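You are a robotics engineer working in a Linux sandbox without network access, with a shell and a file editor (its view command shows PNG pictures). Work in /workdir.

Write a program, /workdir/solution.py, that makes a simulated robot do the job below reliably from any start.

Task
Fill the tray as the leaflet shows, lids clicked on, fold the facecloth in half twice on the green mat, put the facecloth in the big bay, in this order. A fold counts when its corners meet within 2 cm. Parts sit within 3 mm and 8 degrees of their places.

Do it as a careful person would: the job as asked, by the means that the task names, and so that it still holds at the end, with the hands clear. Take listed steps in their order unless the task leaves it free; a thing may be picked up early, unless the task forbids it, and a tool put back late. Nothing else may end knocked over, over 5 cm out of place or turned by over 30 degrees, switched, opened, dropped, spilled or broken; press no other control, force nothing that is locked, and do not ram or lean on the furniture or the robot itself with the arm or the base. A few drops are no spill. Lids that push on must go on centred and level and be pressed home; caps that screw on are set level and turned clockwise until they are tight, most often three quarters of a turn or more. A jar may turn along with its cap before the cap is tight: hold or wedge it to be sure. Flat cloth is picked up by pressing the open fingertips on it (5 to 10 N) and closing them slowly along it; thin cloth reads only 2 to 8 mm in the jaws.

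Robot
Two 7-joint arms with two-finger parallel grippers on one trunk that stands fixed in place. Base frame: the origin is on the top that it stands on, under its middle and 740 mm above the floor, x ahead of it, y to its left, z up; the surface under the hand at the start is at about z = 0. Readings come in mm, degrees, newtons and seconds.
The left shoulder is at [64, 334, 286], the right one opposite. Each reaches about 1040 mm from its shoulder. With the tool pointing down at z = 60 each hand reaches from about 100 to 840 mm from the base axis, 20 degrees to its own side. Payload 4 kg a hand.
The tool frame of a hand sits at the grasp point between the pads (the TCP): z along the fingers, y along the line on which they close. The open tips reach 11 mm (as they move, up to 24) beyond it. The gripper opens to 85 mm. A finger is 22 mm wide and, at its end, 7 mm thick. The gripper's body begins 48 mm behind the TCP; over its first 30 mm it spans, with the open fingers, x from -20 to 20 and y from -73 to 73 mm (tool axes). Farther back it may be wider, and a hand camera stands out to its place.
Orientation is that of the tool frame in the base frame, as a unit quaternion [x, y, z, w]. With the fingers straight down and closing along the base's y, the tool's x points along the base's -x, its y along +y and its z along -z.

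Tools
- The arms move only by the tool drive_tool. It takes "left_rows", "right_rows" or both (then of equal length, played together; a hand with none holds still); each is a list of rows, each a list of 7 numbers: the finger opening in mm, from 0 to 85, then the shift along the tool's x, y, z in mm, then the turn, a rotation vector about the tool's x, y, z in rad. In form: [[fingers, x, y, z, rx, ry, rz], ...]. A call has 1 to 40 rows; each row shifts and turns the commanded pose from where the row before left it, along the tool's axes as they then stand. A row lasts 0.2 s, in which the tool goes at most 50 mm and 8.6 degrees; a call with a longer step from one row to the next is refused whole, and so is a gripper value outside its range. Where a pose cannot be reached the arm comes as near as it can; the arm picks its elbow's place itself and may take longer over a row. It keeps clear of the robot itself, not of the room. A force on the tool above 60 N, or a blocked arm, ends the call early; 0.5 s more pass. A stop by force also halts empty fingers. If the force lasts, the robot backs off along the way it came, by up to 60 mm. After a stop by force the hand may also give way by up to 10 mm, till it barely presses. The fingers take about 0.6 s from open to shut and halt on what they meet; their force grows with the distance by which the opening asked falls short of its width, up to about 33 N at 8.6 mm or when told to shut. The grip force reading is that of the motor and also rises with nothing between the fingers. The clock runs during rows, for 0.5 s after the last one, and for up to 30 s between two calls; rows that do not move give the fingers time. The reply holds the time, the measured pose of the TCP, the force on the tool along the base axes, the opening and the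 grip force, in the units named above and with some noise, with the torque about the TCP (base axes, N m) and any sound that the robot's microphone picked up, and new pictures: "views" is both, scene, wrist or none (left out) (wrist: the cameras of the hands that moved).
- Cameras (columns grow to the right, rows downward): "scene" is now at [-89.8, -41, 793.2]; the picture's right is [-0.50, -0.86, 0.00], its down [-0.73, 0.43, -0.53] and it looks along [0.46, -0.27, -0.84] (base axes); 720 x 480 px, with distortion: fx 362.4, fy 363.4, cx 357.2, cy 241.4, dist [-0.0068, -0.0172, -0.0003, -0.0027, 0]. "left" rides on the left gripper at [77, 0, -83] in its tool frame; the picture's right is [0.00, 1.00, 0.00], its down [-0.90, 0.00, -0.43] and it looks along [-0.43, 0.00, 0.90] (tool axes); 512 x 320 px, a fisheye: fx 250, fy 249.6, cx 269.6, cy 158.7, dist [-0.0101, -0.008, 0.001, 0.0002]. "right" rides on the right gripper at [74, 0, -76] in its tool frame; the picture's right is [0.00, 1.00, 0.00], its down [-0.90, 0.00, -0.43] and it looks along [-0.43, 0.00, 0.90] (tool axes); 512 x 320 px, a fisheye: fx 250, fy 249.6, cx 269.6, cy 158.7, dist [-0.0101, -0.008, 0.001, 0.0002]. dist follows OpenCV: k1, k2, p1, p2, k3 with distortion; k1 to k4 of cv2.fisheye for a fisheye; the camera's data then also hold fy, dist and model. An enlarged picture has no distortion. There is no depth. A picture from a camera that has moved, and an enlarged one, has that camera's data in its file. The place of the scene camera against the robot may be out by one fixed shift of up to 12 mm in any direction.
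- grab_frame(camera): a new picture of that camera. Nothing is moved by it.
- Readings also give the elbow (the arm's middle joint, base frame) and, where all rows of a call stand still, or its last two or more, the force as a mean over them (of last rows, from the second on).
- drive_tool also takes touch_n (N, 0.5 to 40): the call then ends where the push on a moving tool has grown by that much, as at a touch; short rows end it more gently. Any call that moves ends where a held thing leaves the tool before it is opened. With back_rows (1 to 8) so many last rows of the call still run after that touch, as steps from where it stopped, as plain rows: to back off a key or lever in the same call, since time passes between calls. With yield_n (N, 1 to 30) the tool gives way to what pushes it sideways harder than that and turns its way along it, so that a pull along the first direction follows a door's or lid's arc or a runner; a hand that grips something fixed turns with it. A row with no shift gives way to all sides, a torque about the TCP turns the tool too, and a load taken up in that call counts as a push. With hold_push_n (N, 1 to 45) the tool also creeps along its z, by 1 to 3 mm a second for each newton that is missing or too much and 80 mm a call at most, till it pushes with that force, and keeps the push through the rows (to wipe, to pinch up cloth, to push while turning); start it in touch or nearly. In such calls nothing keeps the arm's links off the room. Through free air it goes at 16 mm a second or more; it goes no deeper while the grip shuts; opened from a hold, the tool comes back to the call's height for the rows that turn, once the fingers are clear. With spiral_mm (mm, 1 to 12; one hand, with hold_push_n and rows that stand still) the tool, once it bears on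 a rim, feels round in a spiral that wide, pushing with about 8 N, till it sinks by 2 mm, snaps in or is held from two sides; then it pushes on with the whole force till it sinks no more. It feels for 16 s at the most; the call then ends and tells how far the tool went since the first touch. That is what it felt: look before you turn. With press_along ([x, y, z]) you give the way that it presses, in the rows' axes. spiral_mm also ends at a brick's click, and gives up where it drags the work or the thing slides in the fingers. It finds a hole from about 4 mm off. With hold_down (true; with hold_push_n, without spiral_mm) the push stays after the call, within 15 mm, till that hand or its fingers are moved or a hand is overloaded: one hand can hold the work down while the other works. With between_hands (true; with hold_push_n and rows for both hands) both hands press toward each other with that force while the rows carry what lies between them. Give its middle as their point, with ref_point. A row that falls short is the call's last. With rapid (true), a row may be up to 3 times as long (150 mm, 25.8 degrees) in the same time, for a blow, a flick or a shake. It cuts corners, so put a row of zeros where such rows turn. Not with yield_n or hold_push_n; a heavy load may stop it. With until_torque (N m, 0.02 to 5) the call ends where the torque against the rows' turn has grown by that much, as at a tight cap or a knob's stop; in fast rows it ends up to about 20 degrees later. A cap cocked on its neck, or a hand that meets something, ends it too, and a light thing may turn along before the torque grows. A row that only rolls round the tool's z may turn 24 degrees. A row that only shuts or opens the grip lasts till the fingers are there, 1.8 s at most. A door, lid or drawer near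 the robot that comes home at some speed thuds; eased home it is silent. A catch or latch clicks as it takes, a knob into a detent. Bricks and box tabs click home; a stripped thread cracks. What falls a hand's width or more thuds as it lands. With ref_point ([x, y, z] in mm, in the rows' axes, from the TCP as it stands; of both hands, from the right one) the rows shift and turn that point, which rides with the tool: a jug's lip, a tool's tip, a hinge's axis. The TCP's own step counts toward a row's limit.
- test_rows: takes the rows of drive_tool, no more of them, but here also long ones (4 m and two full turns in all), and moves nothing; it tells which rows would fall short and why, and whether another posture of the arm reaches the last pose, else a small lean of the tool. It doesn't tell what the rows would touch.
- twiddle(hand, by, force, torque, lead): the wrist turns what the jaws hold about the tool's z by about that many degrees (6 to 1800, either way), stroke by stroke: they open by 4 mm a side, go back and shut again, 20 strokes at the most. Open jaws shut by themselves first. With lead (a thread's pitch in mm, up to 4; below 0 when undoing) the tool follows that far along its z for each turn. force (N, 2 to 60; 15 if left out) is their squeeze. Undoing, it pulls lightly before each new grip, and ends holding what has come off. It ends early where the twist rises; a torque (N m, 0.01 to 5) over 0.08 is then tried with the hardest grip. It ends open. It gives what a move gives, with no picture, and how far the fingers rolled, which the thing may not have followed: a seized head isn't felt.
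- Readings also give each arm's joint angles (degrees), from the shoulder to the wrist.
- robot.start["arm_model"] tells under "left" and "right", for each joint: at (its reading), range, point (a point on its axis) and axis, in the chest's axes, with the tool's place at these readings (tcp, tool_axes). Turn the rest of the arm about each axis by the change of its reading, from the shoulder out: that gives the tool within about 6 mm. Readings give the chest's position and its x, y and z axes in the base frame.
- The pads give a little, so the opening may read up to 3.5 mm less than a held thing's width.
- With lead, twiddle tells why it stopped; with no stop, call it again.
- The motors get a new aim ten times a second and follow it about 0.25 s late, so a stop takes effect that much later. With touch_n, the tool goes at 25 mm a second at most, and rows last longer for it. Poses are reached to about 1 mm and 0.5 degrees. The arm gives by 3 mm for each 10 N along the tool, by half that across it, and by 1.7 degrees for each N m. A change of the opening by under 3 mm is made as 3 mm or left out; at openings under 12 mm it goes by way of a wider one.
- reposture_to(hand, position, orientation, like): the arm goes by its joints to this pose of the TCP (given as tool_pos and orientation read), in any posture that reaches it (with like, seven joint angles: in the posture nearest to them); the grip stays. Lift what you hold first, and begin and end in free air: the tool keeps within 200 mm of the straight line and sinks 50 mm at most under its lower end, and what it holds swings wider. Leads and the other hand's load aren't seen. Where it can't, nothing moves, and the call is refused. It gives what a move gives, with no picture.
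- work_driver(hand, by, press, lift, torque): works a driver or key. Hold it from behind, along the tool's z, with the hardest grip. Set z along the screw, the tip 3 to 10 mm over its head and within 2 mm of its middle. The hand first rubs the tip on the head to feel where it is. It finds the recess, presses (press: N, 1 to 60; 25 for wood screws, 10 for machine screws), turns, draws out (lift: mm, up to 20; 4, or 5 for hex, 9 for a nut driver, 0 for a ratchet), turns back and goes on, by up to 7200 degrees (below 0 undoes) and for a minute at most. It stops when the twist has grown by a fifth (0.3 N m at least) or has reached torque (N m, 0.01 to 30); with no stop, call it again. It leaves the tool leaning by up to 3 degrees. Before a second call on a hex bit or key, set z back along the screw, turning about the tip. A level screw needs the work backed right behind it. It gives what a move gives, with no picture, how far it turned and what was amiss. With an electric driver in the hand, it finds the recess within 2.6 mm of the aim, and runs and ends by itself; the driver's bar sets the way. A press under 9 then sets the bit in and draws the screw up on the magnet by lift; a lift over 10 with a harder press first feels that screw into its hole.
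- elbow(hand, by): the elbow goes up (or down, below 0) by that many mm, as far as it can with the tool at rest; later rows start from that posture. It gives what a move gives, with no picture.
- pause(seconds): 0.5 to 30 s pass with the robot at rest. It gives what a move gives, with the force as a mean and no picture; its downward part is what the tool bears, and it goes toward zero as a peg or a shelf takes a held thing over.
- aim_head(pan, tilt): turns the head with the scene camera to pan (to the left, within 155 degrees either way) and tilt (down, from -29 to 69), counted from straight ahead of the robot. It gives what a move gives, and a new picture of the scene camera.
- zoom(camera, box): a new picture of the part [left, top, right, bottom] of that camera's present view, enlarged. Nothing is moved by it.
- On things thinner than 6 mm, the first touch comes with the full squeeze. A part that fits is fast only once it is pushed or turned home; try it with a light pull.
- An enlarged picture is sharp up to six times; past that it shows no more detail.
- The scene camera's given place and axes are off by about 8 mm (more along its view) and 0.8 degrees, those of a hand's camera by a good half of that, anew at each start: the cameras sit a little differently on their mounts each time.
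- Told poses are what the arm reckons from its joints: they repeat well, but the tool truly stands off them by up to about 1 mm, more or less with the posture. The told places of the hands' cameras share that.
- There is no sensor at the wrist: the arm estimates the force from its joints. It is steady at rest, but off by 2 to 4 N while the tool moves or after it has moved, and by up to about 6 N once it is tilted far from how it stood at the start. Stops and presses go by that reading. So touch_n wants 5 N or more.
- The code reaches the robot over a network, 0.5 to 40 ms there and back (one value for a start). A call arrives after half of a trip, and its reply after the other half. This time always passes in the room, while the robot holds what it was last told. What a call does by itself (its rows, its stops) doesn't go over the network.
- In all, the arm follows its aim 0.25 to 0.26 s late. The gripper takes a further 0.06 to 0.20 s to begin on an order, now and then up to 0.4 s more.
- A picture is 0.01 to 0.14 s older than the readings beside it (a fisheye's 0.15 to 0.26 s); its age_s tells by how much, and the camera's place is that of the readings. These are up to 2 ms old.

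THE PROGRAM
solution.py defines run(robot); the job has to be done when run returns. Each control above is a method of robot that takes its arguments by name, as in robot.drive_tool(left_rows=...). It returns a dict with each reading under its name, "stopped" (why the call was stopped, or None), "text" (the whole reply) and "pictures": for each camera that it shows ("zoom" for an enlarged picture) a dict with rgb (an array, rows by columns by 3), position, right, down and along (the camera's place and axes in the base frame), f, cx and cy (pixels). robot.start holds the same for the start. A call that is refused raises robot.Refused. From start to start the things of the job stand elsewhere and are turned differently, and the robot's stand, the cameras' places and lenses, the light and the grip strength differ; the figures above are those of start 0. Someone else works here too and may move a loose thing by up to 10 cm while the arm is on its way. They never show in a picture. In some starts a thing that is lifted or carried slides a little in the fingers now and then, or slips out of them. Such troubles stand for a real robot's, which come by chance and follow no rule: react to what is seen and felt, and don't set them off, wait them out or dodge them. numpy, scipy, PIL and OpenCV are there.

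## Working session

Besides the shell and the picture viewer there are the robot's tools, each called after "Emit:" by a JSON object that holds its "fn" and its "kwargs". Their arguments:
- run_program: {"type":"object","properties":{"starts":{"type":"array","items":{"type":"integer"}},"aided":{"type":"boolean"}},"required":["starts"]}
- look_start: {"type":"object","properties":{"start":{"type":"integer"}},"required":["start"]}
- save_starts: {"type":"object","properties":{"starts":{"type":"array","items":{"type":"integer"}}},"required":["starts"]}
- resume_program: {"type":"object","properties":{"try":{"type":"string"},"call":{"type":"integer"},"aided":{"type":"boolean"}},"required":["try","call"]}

Start 0 reads:
t: 0.0
left_tool_pos: [376.5, -10.5, 346.5]
left_orientation: [-0.001, 1.0, -0.001, 0.001]
left_ft_force: [0.0, 0.0, 0.0]
left_torque: [0.0, 0.0, 0.0]
left_width: 85.2
left_finger_force: 0.1
left_joint angles: [46.5, 21.0, -0.6, 73.2, 0.3, 85.7, 132.7]
left_elbow: [167.0, 224.9, 678.9]
right_tool_pos: [464.2, -499.4, 321.0]
right_orientation: [0.0, 1.0, -0.001, 0.001]
right_ft_force: [0.0, 0.0, 0.0]
right_torque: [0.0, 0.0, 0.0]
right_width: 85.2
right_finger_force: 0.1
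right_joint angles: [6.6, 20.3, 42.8, 83.7, -13.8, 81.3, -143.6]
right_elbow: [210.0, -320.0, 679.0]
chest position: [-0.1, -0.2, 285.8]
chest axes: [[1.0, 0.0, 0.0], [0.0, 1.0, 0.0], [0.0, 0.0, 1.0]]
head pan, tilt: [-30.3, 57.7]
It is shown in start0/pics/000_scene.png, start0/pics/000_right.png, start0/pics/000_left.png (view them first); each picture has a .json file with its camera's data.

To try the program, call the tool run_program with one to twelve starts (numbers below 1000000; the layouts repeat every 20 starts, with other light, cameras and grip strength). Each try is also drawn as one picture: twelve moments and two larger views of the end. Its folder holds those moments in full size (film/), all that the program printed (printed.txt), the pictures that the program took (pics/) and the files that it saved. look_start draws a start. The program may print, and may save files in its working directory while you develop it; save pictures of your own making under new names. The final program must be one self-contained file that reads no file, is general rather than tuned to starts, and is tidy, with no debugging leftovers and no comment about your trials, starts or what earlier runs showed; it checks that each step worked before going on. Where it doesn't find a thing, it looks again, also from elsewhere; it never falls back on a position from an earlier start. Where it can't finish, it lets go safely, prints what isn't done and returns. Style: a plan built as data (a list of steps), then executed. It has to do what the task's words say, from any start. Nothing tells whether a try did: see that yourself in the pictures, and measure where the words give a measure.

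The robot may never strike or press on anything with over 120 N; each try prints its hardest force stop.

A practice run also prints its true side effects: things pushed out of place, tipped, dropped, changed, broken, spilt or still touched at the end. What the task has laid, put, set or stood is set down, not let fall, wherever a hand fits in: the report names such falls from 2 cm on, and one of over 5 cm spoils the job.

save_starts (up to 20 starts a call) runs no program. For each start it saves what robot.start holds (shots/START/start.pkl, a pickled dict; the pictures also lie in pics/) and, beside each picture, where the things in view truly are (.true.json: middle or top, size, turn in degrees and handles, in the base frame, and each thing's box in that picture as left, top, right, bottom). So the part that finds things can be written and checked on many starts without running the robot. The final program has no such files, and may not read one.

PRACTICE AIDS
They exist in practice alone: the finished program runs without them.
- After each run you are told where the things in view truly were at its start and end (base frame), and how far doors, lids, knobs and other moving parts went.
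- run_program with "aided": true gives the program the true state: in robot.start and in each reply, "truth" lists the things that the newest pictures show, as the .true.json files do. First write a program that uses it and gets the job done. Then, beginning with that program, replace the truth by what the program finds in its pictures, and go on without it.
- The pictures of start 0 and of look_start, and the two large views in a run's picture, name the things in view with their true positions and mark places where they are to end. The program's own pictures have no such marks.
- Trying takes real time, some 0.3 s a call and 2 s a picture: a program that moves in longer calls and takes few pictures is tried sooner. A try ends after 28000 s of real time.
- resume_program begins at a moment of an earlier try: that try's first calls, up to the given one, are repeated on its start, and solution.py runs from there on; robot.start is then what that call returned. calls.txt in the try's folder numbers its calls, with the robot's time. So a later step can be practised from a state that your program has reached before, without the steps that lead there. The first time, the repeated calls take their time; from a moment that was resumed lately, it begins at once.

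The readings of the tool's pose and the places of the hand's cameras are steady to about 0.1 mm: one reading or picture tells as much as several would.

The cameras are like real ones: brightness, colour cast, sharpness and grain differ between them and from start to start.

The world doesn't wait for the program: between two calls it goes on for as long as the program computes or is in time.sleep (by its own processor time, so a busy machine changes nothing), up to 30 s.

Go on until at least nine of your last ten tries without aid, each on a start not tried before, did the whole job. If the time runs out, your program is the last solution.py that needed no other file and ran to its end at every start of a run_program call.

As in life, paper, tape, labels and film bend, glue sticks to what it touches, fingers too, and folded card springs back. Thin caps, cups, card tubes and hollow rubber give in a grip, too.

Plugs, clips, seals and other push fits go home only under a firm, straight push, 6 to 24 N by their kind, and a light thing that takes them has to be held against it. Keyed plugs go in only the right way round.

```bash
cd /workdir; ls -laR . | head -50; cat start0/pics/*.json; nproc; free -g; python3 -V
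```

```text
.:
total 16
drwxr-xr-x  4 agent agent 4096 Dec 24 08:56 .
drwxr-xr-x 22 root  root  4096 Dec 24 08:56 ..
drwxr-xr-x  2 agent agent 4096 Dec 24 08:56 pics
drwxr-xr-x  3 agent agent 4096 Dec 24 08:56 start0

./pics:
total 8
drwxr-xr-x 2 agent agent 4096 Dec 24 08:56 .
drwxr-xr-x 4 agent agent 4096 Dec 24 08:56 ..

./start0:
total 12
drwxr-xr-x 3 agent agent 4096 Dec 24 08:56 .
drwxr-xr-x 4 agent agent 4096 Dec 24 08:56 ..
drwxr-xr-x 2 agent agent 4096 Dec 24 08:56 pics

./start0/pics:
total 868
drwxr-xr-x 2 agent agent   4096 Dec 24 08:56 .
drwxr-xr-x 3 agent agent   4096 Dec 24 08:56 ..
-rw-r--r-- 1 agent agent    265 Jan  1  1970 000_left.json
-rw-r--r-- 1 agent agent 218637 Jan  1  1970 000_left.png
-rw-r--r-- 1 agent agent    270 Jan  1  1970 000_right.json
-rw-r--r-- 1 agent agent 261240 Jan  1  1970 000_right.png
-rw-r--r-- 1 agent agent    276 Jan  1  1970 000_scene.json
-rw-r--r-- 1 agent agent 381120 Jan  1  1970 000_scene.png
{"position": [299.1, -9.5, 429.4], "right": [-0.0015, 1.0, -0.0007], "down": [0.9016, 0.0017, 0.4326], "along": [0.4326, -0.0, -0.9016], "f": 250.0, "cx": 269.6, "cy": 158.7, "fy": 249.6, "dist": [-0.0101, -0.008, 0.001, 0.0002], "model": "fisheye", "age_s": 0.197}{"position": [390.7, -499.8, 398.1], "right": [0.0009, 1.0, -0.0008], "down": [0.9018, -0.0005, 0.4322], "along": [0.4322, -0.0012, -0.9018], "f": 250.0, "cx": 269.6, "cy": 158.7, "fy": 249.6, "dist": [-0.0101, -0.008, 0.001, 0.0002], "model": "fisheye", "age_s": 0.176}{"position": [-89.8, -41.0, 793.2], "right": [-0.5043, -0.8635, 0.0], "down": [-0.7296, 0.4261, -0.5349], "along": [0.4619, -0.2698, -0.8449], "f": 362.4, "cx": 357.2, "cy": 241.4, "fy": 363.4, "dist": [-0.0068, -0.0172, -0.0003, -0.0027, 0], "model": "radial", "age_s": 0.04}2
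               total        used        free      shared  buff/cache   available
Mem:               3           0           3           0           0           3
Swap:              0           0           0
Python 3.13.15
```

View /workdir/start0/pics/000_scene.png

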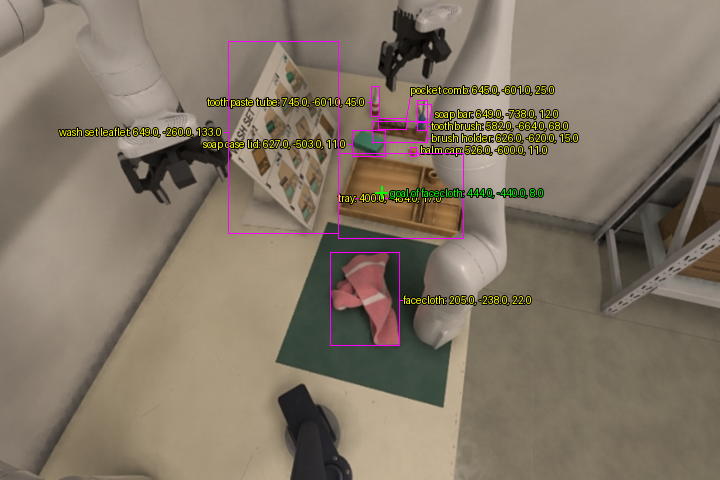

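View /workdir/start0/pics/000_right.png

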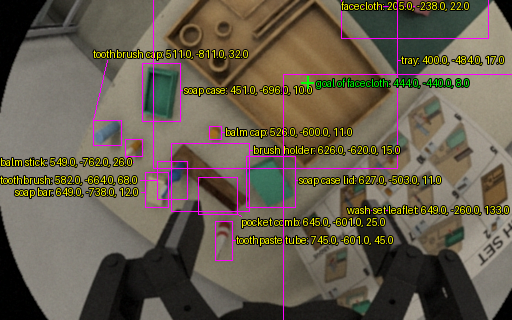

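View /workdir/start0/pics/000_left.png

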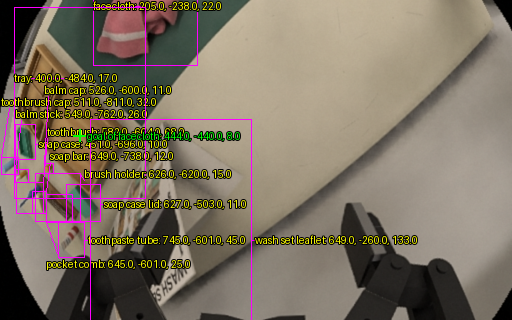

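Emit:
{"fn": "save_starts", "kwargs": {"starts": [0,1,2,3,4,5,6,7,8,9,10,11,12,13,14,15,16,17,18,19]}}

```text
shots/0: start.pkl, pics/000_scene.true.json, pics/000_right.true.json, pics/000_left.true.json
shots/1: start.pkl, pics/000_scene.true.json, pics/000_right.true.json, pics/000_left.true.json
shots/2: start.pkl, pics/000_scene.true.json, pics/000_right.true.json, pics/000_left.true.json
shots/3: start.pkl, pics/000_scene.true.json, pics/000_right.true.json, pics/000_left.true.json
shots/4: start.pkl, pics/000_scene.true.json, pics/000_right.true.json, pics/000_left.true.json
shots/5: start.pkl, pics/000_scene.true.json, pics/000_right.true.json, pics/000_left.true.json
shots/6: start.pkl, pics/000_scene.true.json, pics/000_right.true.json, pics/000_left.true.json
shots/7: start.pkl, pics/000_scene.true.json, pics/000_right.true.json, pics/000_left.true.json
shots/8: start.pkl, pics/000_scene.true.json, pics/000_right.true.json, pics/000_left.true.json
shots/9: start.pkl, pics/000_scene.true.json, pics/000_right.true.json, pics/000_left.true.json
shots/10: start.pkl, pics/000_scene.true.json, pics/000_right.true.json, pics/000_left.true.json
shots/11: start.pkl, pics/000_scene.true.json, pics/000_right.true.json, pics/000_left.true.json
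shots/12: start.pkl, pics/000_scene.true.json, pics/000_right.true.json, pics/000_left.true.json
shots/13: start.pkl, pics/000_scene.true.json, pics/000_right.true.json, pics/000_left.true.json
shots/14: start.pkl, pics/000_scene.true.json, pics/000_right.true.json, pics/000_left.true.json
shots/15: start.pkl, pics/000_scene.true.json, pics/000_right.true.json, pics/000_left.true.json
shots/16: start.pkl, pics/000_scene.true.json, pics/000_right.true.json, pics/000_left.true.json
shots/17: start.pkl, pics/000_scene.true.json, pics/000_right.true.json, pics/000_left.true.json
shots/18: start.pkl, pics/000_scene.true.json, pics/000_right.true.json, pics/000_left.true.json
shots/19: start.pkl, pics/000_scene.true.json, pics/000_right.true.json, pics/000_left.true.json
```

```bash
cd /workdir; ls -R shots/0; cat shots/0/pics/000_right.true.json; python3 -c "
import pickle
d=pickle.load(open('shots/0/start.pkl','rb'))
for k,v in d.items():
    if k=='pictures':
        for c,p in v.items(): print(c,{a:(b if a!='rgb' else b.shape) for a,b in p.items()})
    else: print(k,v)
"; pip list 2>/dev/null
```

```text
shots/0:
pics
start.pkl

shots/0/pics:
000_left.json
000_left.png
000_left.true.json
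000_right.json
000_right.png
000_right.true.json
000_scene.json
000_scene.png
000_scene.true.json
{"time_s": 0.0, "things": [{"name": "soap case", "centre": [451.0, -696.0, 10.0], "size": [85.0, 57.0, 19.0], "yaw": 165.0, "tilt": 0, "foot_top_z": [0.0, 19.0], "box": [142, 63, 180, 121]}, {"name": "soap bar", "centre": [649.0, -738.0, 12.0], "size": [67.0, 39.0, 23.0], "yaw": 161.0, "tilt": 0, "foot_top_z": [0.0, 23.0], "box": [145, 172, 168, 207]}, {"name": "pocket comb", "centre": [645.0, -601.0, 25.0], "size": [90.0, 4.0, 34.0], "yaw": 45.0, "tilt": 0, "foot_top_z": [8.0, 42.0], "box": [198, 177, 237, 214]}, {"name": "toothbrush", "centre": [582.0, -664.0, 68.0], "size": [23.0, 23.0, 119.0], "yaw": -45.0, "tilt": 0, "foot_top_z": [8.0, 127.0], "box": [157, 161, 187, 199]}, {"name": "toothpaste tube", "centre": [745.0, -601.0, 45.0], "size": [39.0, 27.0, 90.0], "yaw": 160.0, "tilt": 0, "foot_top_z": [0.0, 90.0], "box": [215, 221, 232, 260]}, {"name": "balm stick", "centre": [549.0, -762.0, 26.0], "size": [17.0, 17.0, 52.0], "yaw": 20.0, "tilt": 0, "foot_top_z": [0.0, 52.0], "box": [125, 139, 142, 156]}, {"name": "soap case lid", "centre": [627.0, -503.0, 11.0], "size": [85.0, 57.0, 22.0], "yaw": 29.0, "tilt": 0, "foot_top_z": [0.0, 22.0], "box": [246, 156, 295, 207]}, {"name": "toothbrush cap", "centre": [511.0, -811.0, 32.0], "size": [24.0, 24.0, 64.0], "yaw": -115.0, "tilt": 0, "foot_top_z": [0.0, 64.0], "box": [93, 120, 121, 145]}, {"name": "balm cap", "centre": [526.0, -600.0, 11.0], "size": [18.0, 18.0, 22.0], "yaw": 88.0, "tilt": 0, "foot_top_z": [0.0, 22.0], "box": [209, 126, 221, 139]}, {"name": "facecloth", "centre": [205.0, -238.0, 22.0], "corners": [[63.0, -239.0, 3.0], [259.0, -336.0, 9.0], [291.0, -222.0, 3.0], [198.0, -157.0, 23.0]], "top_z": 60.0, "own_corners":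 [[247.0, -168.0, 12.0], [242.0, -257.0, 2.0], [291.0, -222.0, 3.0], [63.0, -239.0, 3.0]], "lies_open": 0.24, "box": [341, -106, 488, 38]}, {"name": "green mat", "top": [173.0, -251.0, 0.0], "size": [380.0, 360.0], "yaw": -45.0}, {"name": "big bay", "top": [444.0, -440.0, 8.0], "size": [198.0, 192.0], "yaw": -45.0}, {"name": "tray", "centre": [400.0, -484.0, 17.0], "size": [210.0, 330.0, 34.0], "yaw": -45.0, "tilt": 0, "foot_top_z": [0.0, 34.0], "box": [153, -48, 397, 168]}, {"name": "brush holder", "centre": [626.0, -620.0, 15.0], "size": [44.0, 170.0, 30.0], "yaw": -45.0, "tilt": 0, "foot_top_z": [0.0, 30.0], "box": [171, 143, 249, 211]}, {"name": "wash set leaflet", "centre": [649.0, -260.0, 133.0], "size": [420.0, 193.0, 265.0], "yaw": -38.0, "tilt": 0, "foot_top_z": [0.0, 265.0], "box": [283, 74, 544, 345]}]}stopped None
text t: 0.0
left_tool_pos: [376.5, -10.5, 346.5]
left_orientation: [-0.001, 1.0, -0.001, 0.001]
left_ft_force: [0.0, 0.0, 0.0]
left_torque: [0.0, 0.0, 0.0]
left_width: 85.2
left_finger_force: 0.1
left_joint angles: [46.5, 21.0, -0.6, 73.2, 0.3, 85.7, 132.7]
left_elbow: [167.0, 224.9, 678.9]
right_tool_pos: [464.2, -499.4, 321.0]
right_orientation: [0.0, 1.0, -0.001, 0.001]
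right_ft_force: [0.0, 0.0, 0.0]
right_torque: [0.0, 0.0, 0.0]
right_width: 85.2
right_finger_force: 0.1
right_joint angles: [6.6, 20.3, 42.8, 83.7, -13.8, 81.3, -143.6]
right_elbow: [210.0, -320.0, 679.0]
chest position: [-0.1, -0.2, 285.8]
chest axes: [[1.0, 0.0, 0.0], [0.0, 1.0, 0.0], [0.0, 0.0, 1.0]]
head pan, tilt: [-30.3, 57.7]
t 0.0
left_tool_pos [376.5, -10.5, 346.5]
left_orientation [-0.001, 1.0, -0.001, 0.001]
left_ft_force [0.0, 0.0, 0.0]
left_torque [0.0, 0.0, 0.0]
left_width 85.2
left_finger_force 0.1
left_joint angles [46.5, 21.0, -0.6, 73.2, 0.3, 85.7, 132.7]
left_elbow [167.0, 224.9, 678.9]
right_tool_pos [464.2, -499.4, 321.0]
right_orientation [0.0, 1.0, -0.001, 0.001]
right_ft_force [0.0, 0.0, 0.0]
right_torque [0.0, 0.0, 0.0]
right_width 85.2
right_finger_force 0.1
right_joint angles [6.6, 20.3, 42.8, 83.7, -13.8, 81.3, -143.6]
right_elbow [210.0, -320.0, 679.0]
chest position [-0.1, -0.2, 285.8]
chest axes [[1.0, 0.0, 0.0], [0.0, 1.0, 0.0], [0.0, 0.0, 1.0]]
head pan, tilt [-30.3, 57.7]
scene {'position': array([-89.8, -41. , 793.2]), 'right': array([-0.5043, -0.8635,  0.    ]), 'down': array([-0.7296,  0.4261, -0.5349]), 'along': array([ 0.4619, -0.2698, -0.8449]), 'f': 362.4, 'cx': 357.2, 'cy': 241.4, 'fy': 363.4, 'dist': array([-0.0068, -0.0172, -0.0003, -0.0027,  0.    ]), 'model': 'radial', 'age_s': 0.04, 'rgb': (480, 720, 3)}
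right {'position': array([ 390.7, -499.8,  398.1]), 'right': array([ 9.e-04,  1.e+00, -8.e-04]), 'down': array([ 9.018e-01, -5.000e-04,  4.322e-01]), 'along': array([ 0.4322, -0.0012, -0.9018]), 'f': 250.0, 'cx': 269.6, 'cy': 158.7, 'fy': 249.6, 'dist': array([-0.0101, -0.008 ,  0.001 ,  0.0002]), 'model': 'fisheye', 'age_s': 0.176, 'rgb': (320, 512, 3)}
left {'position': array([299.1,  -9.5, 429.4]), 'right': array([-1.5e-03,  1.0e+00, -7.0e-04]), 'down': array([0.9016, 0.0017, 0.4326]), 'along': array([ 0.4326, -0.    , -0.9016]), 'f': 250.0, 'cx': 269.6, 'cy': 158.7, 'fy': 249.6, 'dist': array([-0.0101, -0.008 ,  0.001 ,  0.0002]), 'model': 'fisheye', 'age_s': 0.197, 'rgb': (320, 512, 3)}
arm_model {'left': {'at': [46.54, 20.95, -0.63, 73.16, 0.27, 85.71, 132.72], 'range': [[-175.0, 175.0], [-126.0, 126.0], [-175.0, 175.0], [2.0, 145.0], [-175.0, 175.0], [-117.0, 117.0], [-175.0, 175.0]], 'point': [[60.0, 330.0, -128.3], [63.9, 333.7, 0.0], [120.3, 283.5, 196.5], [167.4, 224.5, 393.0], [304.1, 67.8, 378.1], [375.8, -9.8, 370.5], [376.1, -10.2, 203.0]], 'axis': [[0.0, 0.0, -1.0], [0.7259, 0.6879, 0.0], [0.246, -0.2596, 0.9339], [0.7329, 0.6803, -0.0039], [0.6784, -0.7312, -0.0718], [0.7331, 0.6801, 0.0007], [0.0025, -0.0017, -1.0]], 'slides': [False, False, False, False, False, False, False], 'tcp': [376.5, -10.4, 61.0], 'tool_axes': [[-1.0, -0.0023, -0.0025], [-0.0023, 1.0, -0.0017], [0.0025, -0.0017, -1.0]]}, 'right': {'at': [6.63, 20.27, 42.77, 83.66, -13.76, 81.27, -143.61], 'range': [[-175.0, 175.0], [-126.0, 126.0], [-175.0, 175.0], [2.0, 145.0], [-175.0, 175.0], [-117.0, 117.0], [-175.0, 175.0]], 'point': [[60.0, -330.0, -128.3], [60.6, -335.3, 0.0], [133.8, -333.3, 197.4], [209.6, -319.7, 393.2], [379.0, -437.0, 360.7], [463.4, -499.0, 344.9], [463.8, -499.1, 177.4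]], 'axis': [[0.0, 0.0, 1.0], [-0.1155, 0.9933, 0.0], [-0.3441, -0.04, -0.9381], [0.548, 0.8027, -0.2353], [-0.7957, 0.587, 0.1491], [0.5936, 0.8048, -0.0001], [-0.002, 0.0016, 1.0]], 'slides': [False, False, False, False, False, False, False], 'tcp': [464.1, -499.4, 35.4], 'tool_axes': [[-1.0, 0.0004, -0.002], [0.0004, 1.0, -0.0016], [0.002, -0.0016, -1.0]]}}
```

```bash
cd /workdir; mkdir -p v; python3 -c "
import pickle,numpy as np,cv2
for g in range(2):
  ims=[]
  for s in range(g*10,g*10+10):
    d=pickle.load(open(f'shots/{s}/start.pkl','rb'))
    im=d['pictures']['scene']['rgb'][:,:,::-1].copy()
    im=im[0:420,130:600].copy()
    cv2.putText(im,str(s),(5,25),0,0.9,(0,255,255),2)
    ims.append(im)
  ims+= [ims[0]*0]*2
  cv2.imwrite(f'v/all{g}.png',np.vstack([np.hstack(ims[i:i+4]) for i in (0,4,8)]))
"
```

```text
(no output)
```

View /workdir/v/all0.png

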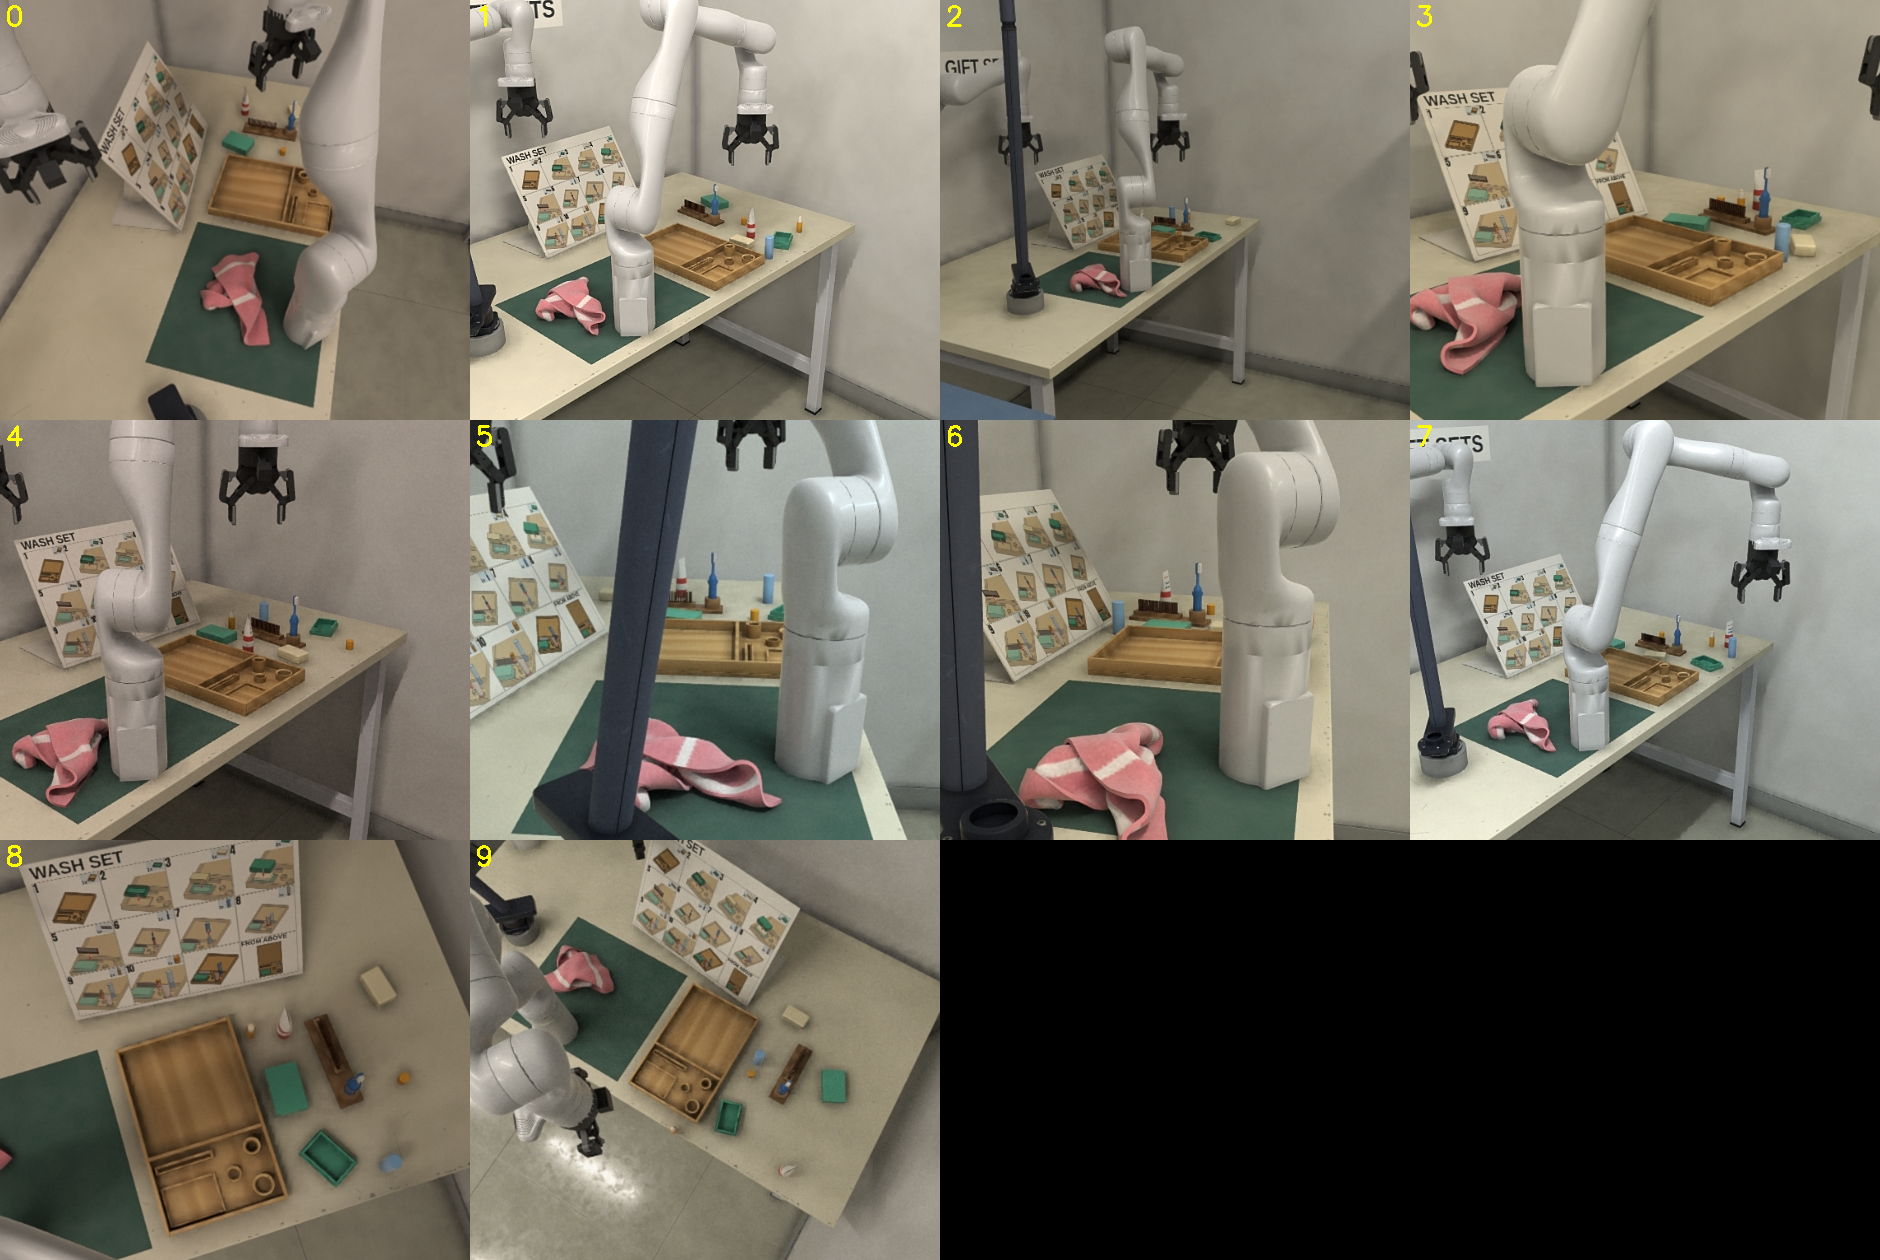

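View /workdir/v/all1.png

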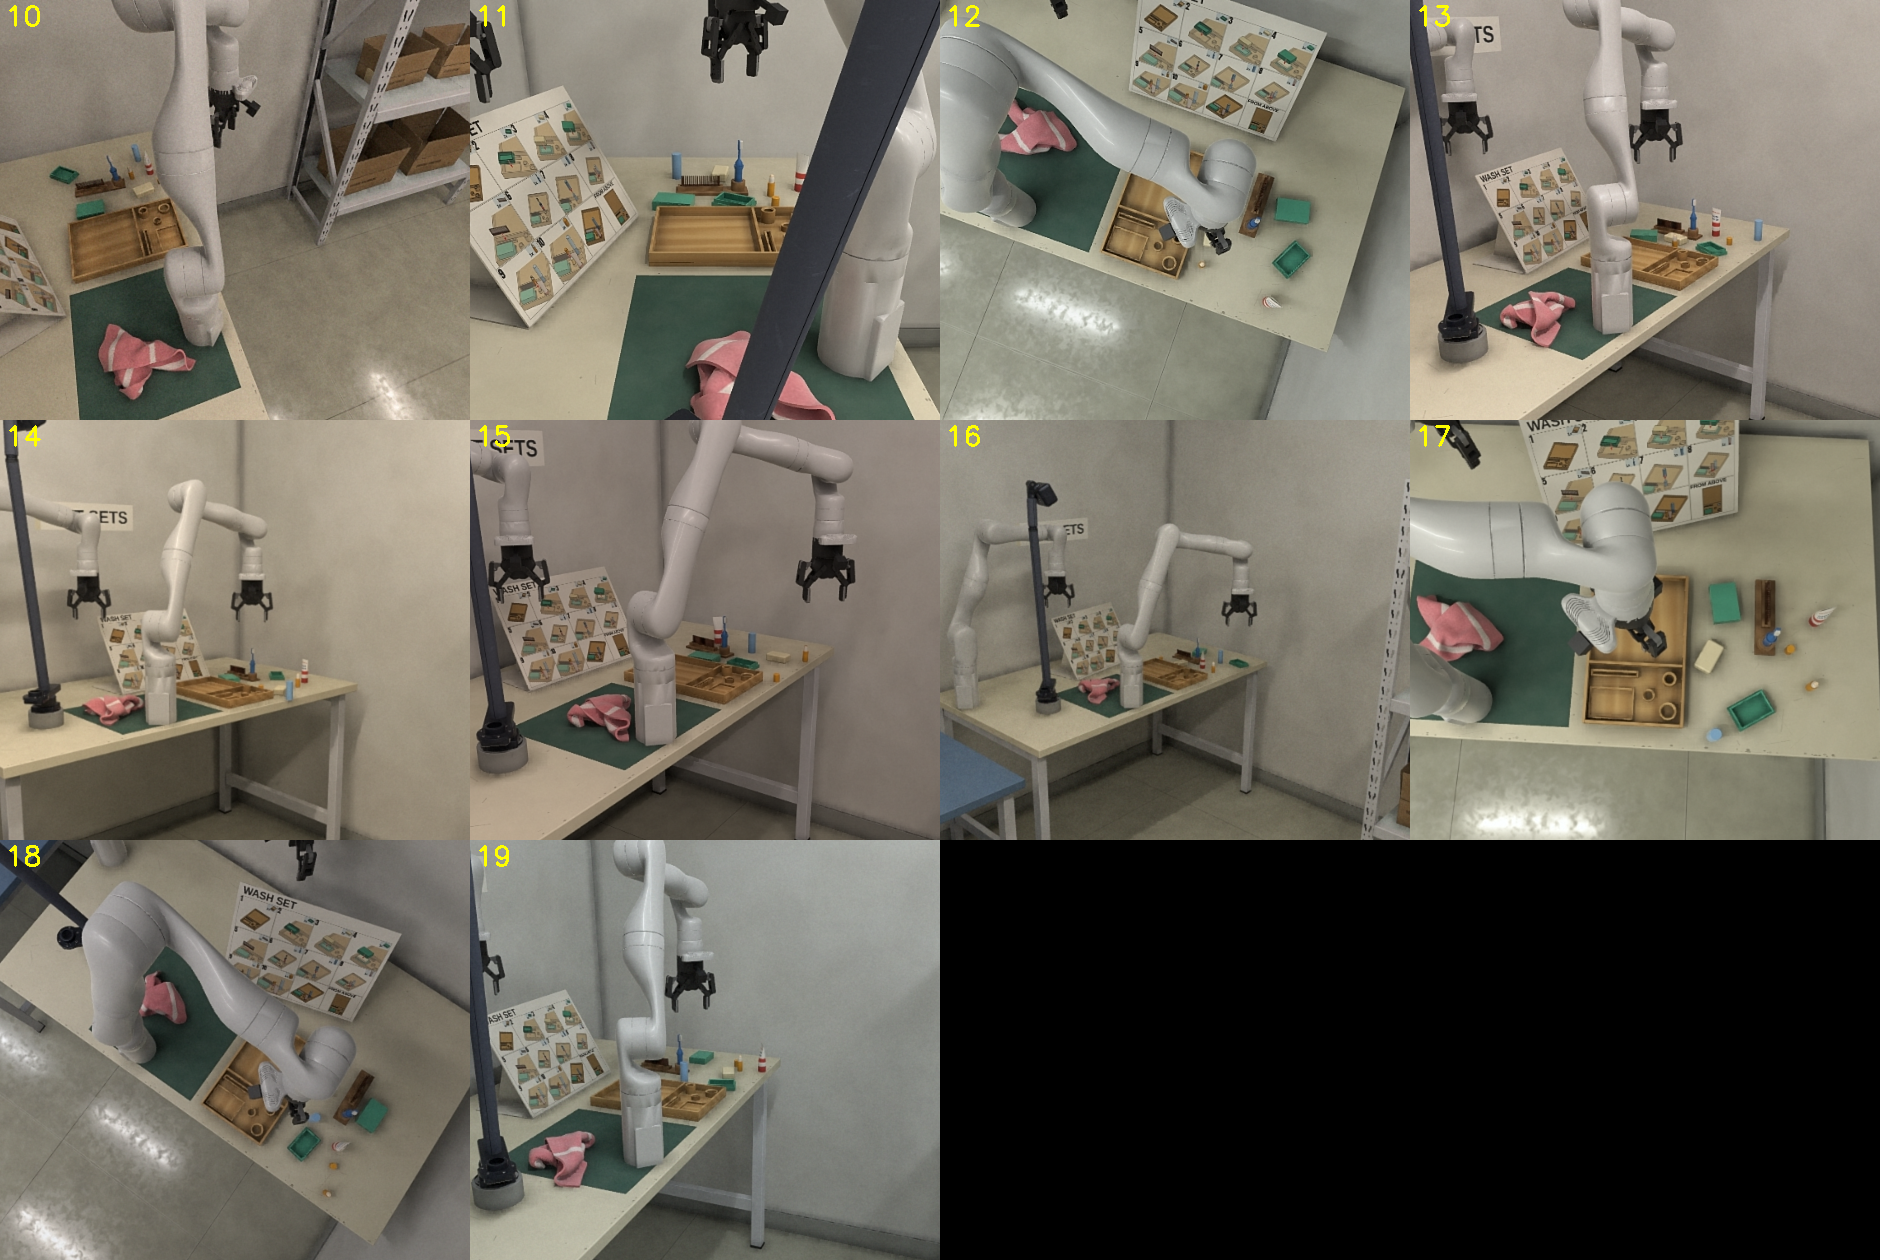

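```bash
cd /workdir; cat > truth.py <<'E'
import json,glob
def things(s):
    T={}
    for f in glob.glob(f'/workdir/shots/{s}/pics/*.true.json'):
        for t in json.load(open(f))['things']: T[t['name']]=t
    return T
E
python3 -c "
from truth import *
import pickle
for s in range(20):
    T=things(s)
    d=pickle.load(open(f'shots/{s}/start.pkl','rb'))
    print('==',s,d['left_tool_pos'],d['right_tool_pos'],d['head pan, tilt'])
    for n in sorted(T):
        t=T[n]
        print('  ',n,[int(a) for a in t.get('centre',t.get('top'))],[int(a) for a in t.get('size',[])],t.get('yaw'),t.get('tilt') or '',t.get('lies_open',''))
" | cut -c1-110
```

```text
== 0 [376.5, -10.5, 346.5] [464.2, -499.4, 321.0] [-30.3, 57.7]
   balm cap [526, -600, 11] [18, 18, 22] 88.0  
   balm stick [549, -762, 26] [17, 17, 52] 20.0  
   big bay [444, -440, 8] [198, 192] -45.0  
   brush holder [626, -620, 15] [44, 170, 30] -45.0  
   facecloth [205, -238, 22] [] None  0.24
   green mat [173, -251, 0] [380, 360] -45.0  
   pocket comb [645, -601, 25] [90, 4, 34] 45.0  
   soap bar [649, -738, 12] [67, 39, 23] 161.0  
   soap case [451, -696, 10] [85, 57, 19] 165.0  
   soap case lid [627, -503, 11] [85, 57, 22] 29.0  
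   toothbrush [582, -664, 68] [23, 23, 119] -45.0  
   toothbrush cap [511, -811, 32] [24, 24, 64] -115.0  
   toothpaste tube [745, -601, 45] [39, 27, 90] 160.0  
   tray [400, -484, 17] [210, 330, 34] -45.0  
   wash set leaflet [649, -260, 133] [420, 193, 265] -38.0  Traceback (most recent call last):
  File "<string>", line 7, in <module>
    print('==',s,d['left_tool_pos'],d['right_tool_pos'],d['head pan, tilt'])
                                                        ~^^^^^^^^^^^^^^^^^^
KeyError: 'head pan, tilt'
```

```bash
cd /workdir; python3 -c "
from truth import *
import pickle,numpy as np
from scipy.spatial.transform import Rotation as R
np.set_printoptions(precision=2,suppress=True,linewidth=200)
for s in range(20):
    d=pickle.load(open(f'shots/{s}/start.pkl','rb'))
    print('==',s,d['left_tool_pos'],d['right_tool_pos'],d['right_orientation'],d.get('head pan, tilt'),d['right_joint angles'],d['chest position'], d['arm_model']['right']['point'][0])
    for c,p in d['pictures'].items():
        if c=='scene': print('  ',c,p['position'],p['along'],p['f'],p['rgb'].shape,p.get('model'))
        else:
            Rm=R.from_quat(d[c+'_orientation']).as_matrix()
            print('  ',c,Rm.T@(p['position']-d[c+'_tool_pos']),Rm.T@p['along'],Rm.T@p['right'],p['f'],p['rgb'].shape,p.get('model'))
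"
```

```text
== 0 [376.5, -10.5, 346.5] [464.2, -499.4, 321.0] [0.0, 1.0, -0.001, 0.001] [-30.3, 57.7] [6.6, 20.3, 42.8, 83.7, -13.8, 81.3, -143.6] [-0.1, -0.2, 285.8] [60.0, -330.0, -128.3]
   scene [-89.8 -41.  793.2] [ 0.46 -0.27 -0.84] 362.4 (480, 720, 3) radial
   right [ 73.35  -0.55 -77.25] [-0.43  0.    0.9 ] [-0.  1. -0.] 250.0 (320, 512, 3) fisheye
   left [ 77.23   0.99 -83.06] [-0.43  0.    0.9 ] [-0.  1. -0.] 250.0 (320, 512, 3) fisheye
== 1 [542.7, -30.4, 319.6] [411.9, -629.5, 276.9] [0.0, 1.0, 0.0, 0.0] None [-31.8, 22.4, 12.9, 84.3, -5.1, 73.9, -134.8] [-0.1, -0.2, 285.7] [60.0, -330.0, -128.3]
   scene [-1210.9  -396.7   798. ] [ 0.9  -0.06 -0.43] 644.5 (480, 720, 3) radial
   right [ 77.3  -0.2 -83.6] [-0.43 -0.    0.9 ] [-0.  1.  0.] 250.0 (320, 512, 3) fisheye
   left [ 74.7   0.1 -79.9] [-0.43 -0.    0.9 ] [-0.  1.  0.] 250.0 (320, 512, 3) fisheye
== 2 [539.6, -63.9, 308.0] [422.3, -551.4, 307.0] [0.0, 1.0, 0.0, 0.0] None [-6.4, 17.7, 34.7, 88.0, -10.2, 77.5, -138.0] [-0.1, 0.0, 286.0] [60.0, -330.0, -128.3]
   scene [-1694.9   108.3   692.4] [ 0.91 -0.3  -0.28] 644.5 (480, 720, 3) radial
   right [ 77.4   0.5 -83.7] [-0.43  0.    0.9 ] [-0.  1. -0.] 250.0 (320, 512, 3) fisheye
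   left [ 76.1  -0.6 -83.1] [-0.43  0.    0.9 ] [-0.  1. -0.] 250.0 (320, 512, 3) fisheye
== 3 [373.5, -49.1, 243.0] [210.4, -780.9, 273.0] [0.0, 1.0, -0.002, 0.001] None [-57.8, 24.7, 21.3, 82.4, -9.1, 74.4, -100.3] [0.1, -0.1, 285.8] [60.0, -330.0, -128.3]
   scene [-571.1 -372.9  353.7] [ 0.94 -0.07 -0.33] 611.7 (480, 720, 3) radial
   right [ 77.23   0.06 -84.06] [-0.43 -0.    0.9 ] [-0.  1.  0.] 250.0 (320, 512, 3) fisheye
   left [ 76.3   -0.81 -82.5 ] [-0.43 -0.    0.9 ] [-0.  1.  0.] 250.0 (320, 512, 3) fisheye
== 4 [542.5, -32.5, 318.8] [400.4, -570.4, 338.1] [0.0, 1.0, 0.0, 0.0] None [-16.7, 14.9, 25.0, 84.4, -6.3, 82.1, -138.1] [0.1, -0.2, 285.9] [60.0, -330.0, -128.3]
   scene [-867.8 -374.2  583.4] [ 0.91 -0.1  -0.4 ] 644.5 (480, 720, 3) radial
   right [ 77.    0.5 -83.7] [-0.43  0.    0.9 ] [ 0.  1. -0.] 250.0 (320, 512, 3) fisheye
   left [ 76.14  -0.48 -82.95] [-0.43 -0.    0.9 ] [0. 1. 0.] 250.0 (320, 512, 3) fisheye
== 5 [451.2, -86.9, 278.4] [447.9, -604.5, 312.6] [-0.001, 1.0, 0.0, -0.001] None [-16.7, 24.2, 29.5, 77.0, -11.7, 81.9, -134.2] [-0.1, -0.1, 285.8] [60.0, -330.0, -128.3]
   scene [-328.9  197.6  385. ] [ 0.7  -0.61 -0.36] 600.7 (480, 720, 3) radial
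   right [ 77.47  -0.75 -83.75] [-0.43 -0.    0.9 ] [0. 1. 0.] 250.0 (320, 512, 3) fisheye
   left [ 75.9   0.7 -82.6] [-0.43 -0.    0.9 ] [-0.  1.  0.] 250.0 (320, 512, 3) fisheye
== 6 [539.9, -63.8, 310.0] [507.2, -540.4, 278.0] [0.0, 1.0, 0.0, 0.0] None [-1.8, 29.4, 39.2, 78.1, -18.5, 78.8, -139.1] [-0.0, 0.1, 285.9] [60.0, -330.0, -128.3]
   scene [-408.3   84.2  322.6] [ 0.8  -0.51 -0.31] 620.0 (480, 720, 3) radial
   right [ 76.2  -0.6 -83.8] [-0.43  0.    0.9 ] [0. 1. 0.] 250.0 (320, 512, 3) fisheye
   left [ 77.4   0.8 -82.8] [-0.43  0.    0.9 ] [ 0.  1. -0.] 250.0 (320, 512, 3) fisheye
== 7 [542.8, -30.6, 298.2] [209.6, -781.4, 289.2] [0.0, 1.0, 0.0, 0.0] None [-57.0, 24.3, 23.0, 80.2, -9.5, 77.4, -99.8] [0.1, -0.1, 285.7] [60.0, -330.0, -128.3]
   scene [-1273.9  -212.2   770.5] [ 0.91 -0.16 -0.39] 644.5 (480, 720, 3) radial
   right [ 77.3  -0.8 -83.9] [-0.43 -0.    0.9 ] [-0.  1.  0.] 250.0 (320, 512, 3) fisheye
   left [ 75.86   0.99 -82.45] [-0.43 -0.    0.9 ] [-0.  1.  0.] 250.0 (320, 512, 3) fisheye
== 8 [452.1, -83.1, 281.7] [206.6, -781.4, 283.2] [0.0, 1.0, 0.0, 0.0] None [-61.0, 24.0, 17.1, 81.0, -7.1, 76.0, -101.6] [0.1, -0.0, 285.9] [60.0, -330.0, -128.3]
   scene [ 243.5 -616.7 1091.1] [ 0.22  0.12 -0.97] 644.5 (480, 720, 3) radial
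   right [ 76.    0.5 -84.2] [-0.43 -0.    0.9 ] [0. 1. 0.] 250.0 (320, 512, 3) fisheye
   left [ 78.1  -0.1 -82.7] [-0.43 -0.    0.9 ] [0. 1. 0.] 250.0 (320, 512, 3) fisheye
== 9 [375.9, -17.4, 256.4] [171.7, -662.0, 325.8] [0.0, 1.0, 0.0, 0.001] None [-49.8, 5.7, 24.5, 97.5, -2.5, 77.3, -105.2] [-0.1, 0.1, 285.8] [60.0, -330.0, -128.3]
   scene [ 330.4 -824.5 1052.1] [ 0.06  0.24 -0.97] 410.6 (480, 720, 3) radial
   right [ 76.63  -0.4  -83.65] [-0.43 -0.    0.9 ] [0. 1. 0.] 250.0 (320, 512, 3) fisheye
   left [ 76.8   0.7 -82.9] [-0.43 -0.    0.9 ] [0. 1. 0.] 250.0 (320, 512, 3) fisheye
== 10 [368.9, -72.7, 343.8] [208.0, -781.8, 242.7] [0.0, 1.0, 0.0, 0.0] [-64.8, 54.2] [-58.2, 26.1, 21.0, 86.0, -9.7, 69.7, -99.4] [-0.0, -0.0, 285.6] [60.0, -330.0, -128.3]
   scene [-123.3  -77.9  798.3] [ 0.25 -0.53 -0.81] 321.7 (480, 720, 3) radial
   right [ 77.   -0.6 -83.9] [-0.43 -0.    0.9 ] [-0.  1.  0.] 250.0 (320, 512, 3) fisheye
   left [ 76.6   1.2 -83. ] [-0.43 -0.    0.9 ] [-0.  1.  0.] 250.0 (320, 512, 3) fisheye
== 11 [541.1, -47.0, 313.9] [436.9, -502.7, 308.9] [-0.001, 1.0, 0.0, 0.001] None [6.8, 17.2, 42.9, 89.8, -11.9, 77.6, -142.6] [0.0, -0.0, 285.7] [60.0, -330.0, -128.3]
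   scene [-214.3  240.9  465. ] [ 0.63 -0.63 -0.45] 529.9 (480, 720, 3) radial
   right [ 76.53   0.45 -83.45] [-0.43  0.    0.9 ] [ 0.  1. -0.] 250.0 (320, 512, 3) fisheye
   left [ 77.8    0.04 -82.6 ] [-0.43  0.    0.9 ] [ 0.  1. -0.] 250.0 (320, 512, 3) fisheye
== 12 [367.9, -74.7, 335.2] [452.8, -601.6, 250.3] [0.0, 1.0, -0.001, 0.001] None [-21.3, 25.9, 20.7, 84.8, -9.4, 70.8, -136.8] [0.0, -0.0, 285.9] [60.0, -330.0, -128.3]
   scene [ 327.4 -709.8 1091.3] [ 0.05  0.1  -0.99] 422.6 (480, 720, 3) radial
   right [ 77.43   0.23 -83.66] [-0.43  0.    0.9 ] [0. 1. 0.] 250.0 (320, 512, 3) fisheye
   left [ 75.7  -0.3 -82.9] [-0.43 -0.    0.9 ] [0. 1. 0.] 250.0 (320, 512, 3) fisheye
== 13 [544.0, -4.4, 323.8] [399.0, -501.4, 308.2] [0.0, 1.0, -0.001, 0.002] None [11.4, 12.3, 47.8, 96.0, -9.4, 75.6, -141.9] [-0.1, -0.1, 285.7] [60.0, -330.0, -128.3]
   scene [-1261.7  -157.2   657.6] [ 0.93 -0.17 -0.34] 644.5 (480, 720, 3) radial
   right [ 77.46   0.63 -84.11] [-0.43  0.    0.9 ] [0. 1. 0.] 250.0 (320, 512, 3) fisheye
   left [ 76.5   -1.11 -82.9 ] [-0.43 -0.    0.9 ] [-0.  1.  0.] 250.0 (320, 512, 3) fisheye
== 14 [374.0, -41.0, 276.2] [458.2, -596.8, 262.9] [0.0, 1.0, 0.0, 0.001] None [-19.7, 25.8, 22.1, 82.8, -9.9, 73.3, -137.3] [-0.2, -0.1, 286.0] [60.0, -330.0, -128.3]
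   scene [-1835.2  -617.3   533. ] [ 0.98  0.05 -0.19] 644.5 (480, 720, 3) radial
   right [ 76.63   1.   -83.95] [-0.43  0.    0.9 ] [ 0.  1. -0.] 250.0 (320, 512, 3) fisheye
   left [ 77.4  -1.3 -82.6] [-0.43  0.    0.9 ] [ 0.  1. -0.] 250.0 (320, 512, 3) fisheye
== 15 [374.0, -40.0, 265.9] [206.9, -781.7, 267.7] [0.0, 1.0, 0.0, 0.0] None [-58.8, 24.9, 20.4, 83.1, -8.8, 73.6, -100.1] [0.0, 0.1, 286.1] [60.0, -330.0, -128.3]
   scene [-1277.1  -137.8   629.8] [ 0.93 -0.19 -0.31] 644.5 (480, 720, 3) radial
   right [ 76.1   0.1 -83.7] [-0.43  0.    0.9 ] [-0.  1. -0.] 250.0 (320, 512, 3) fisheye
   left [ 77.6   0.  -82.7] [-0.43  0.    0.9 ] [-0.  1. -0.] 250.0 (320, 512, 3) fisheye
== 16 [376.2, -7.5, 338.6] [210.3, -781.2, 300.2] [0.0, 1.0, 0.0, 0.0] None [-50.3, 25.1, 33.7, 78.9, -13.8, 80.1, -96.1] [0.2, -0.0, 285.9] [60.0, -330.0, -128.3]
   scene [-2399.7  -362.7   986. ] [ 0.95 -0.05 -0.31] 644.5 (480, 720, 3) radial
   right [ 76.6   0.7 -83.9] [-0.43 -0.    0.9 ] [-0.  1. -0.] 250.0 (320, 512, 3) fisheye
   left [ 77.2  -1.1 -82.5] [-0.43 -0.    0.9 ] [-0.  1.  0.] 250.0 (320, 512, 3) fisheye
== 17 [374.7, -33.2, 269.3] [372.9, -504.1, 317.9] [0.0, 1.0, 0.0, 0.0] None [1.2, 7.5, 35.2, 97.7, -4.4, 76.2, -145.2] [-0.1, -0.1, 286.0] [60.0, -330.0, -128.3]
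   scene [ 250.2 -689.7 1090. ] [ 0.15  0.16 -0.98] 519.3 (480, 720, 3) radial
   right [ 77.1   0.8 -83.8] [-0.43  0.    0.9 ] [ 0.  1. -0.] 250.0 (320, 512, 3) fisheye
   left [ 76.3  -1.2 -81.8] [-0.43  0.    0.9 ] [ 0.  1. -0.] 250.0 (320, 512, 3) fisheye
== 18 [542.2, -34.3, 329.3] [418.9, -566.5, 305.4] [0.0, 1.0, 0.0, 0.0] None [-13.6, 17.8, 27.5, 87.0, -8.3, 77.2, -138.1] [-0.0, -0.1, 285.6] [60.0, -330.0, -128.3]
   scene [ 277.3 -652.3 1145.4] [ 0.03  0.14 -0.99] 397.2 (480, 720, 3) radial
   right [ 77.2  -0.8 -83.9] [-0.43  0.    0.9 ] [ 0.  1. -0.] 250.0 (320, 512, 3) fisheye
   left [ 75.8    0.95 -82.6 ] [-0.43  0.    0.9 ] [ 0.  1. -0.] 250.0 (320, 512, 3) fisheye
== 19 [542.3, -35.8, 328.1] [447.1, -604.9, 252.4] [0.0, 1.0, 0.0, 0.0] None [-22.0, 25.5, 20.6, 85.0, -9.2, 71.2, -136.2] [0.0, -0.1, 285.8] [60.0, -330.0, -128.3]
   scene [-1260.2    50.    645.4] [ 0.88 -0.34 -0.32] 644.5 (480, 720, 3) radial
   right [ 77.3   0.6 -83.9] [-0.43  0.    0.9 ] [0. 1. 0.] 250.0 (320, 512, 3) fisheye
   left [ 76.6   -1.05 -82.8 ] [-0.43 -0.    0.9 ] [0. 1. 0.] 250.0 (320, 512, 3) fisheye
```

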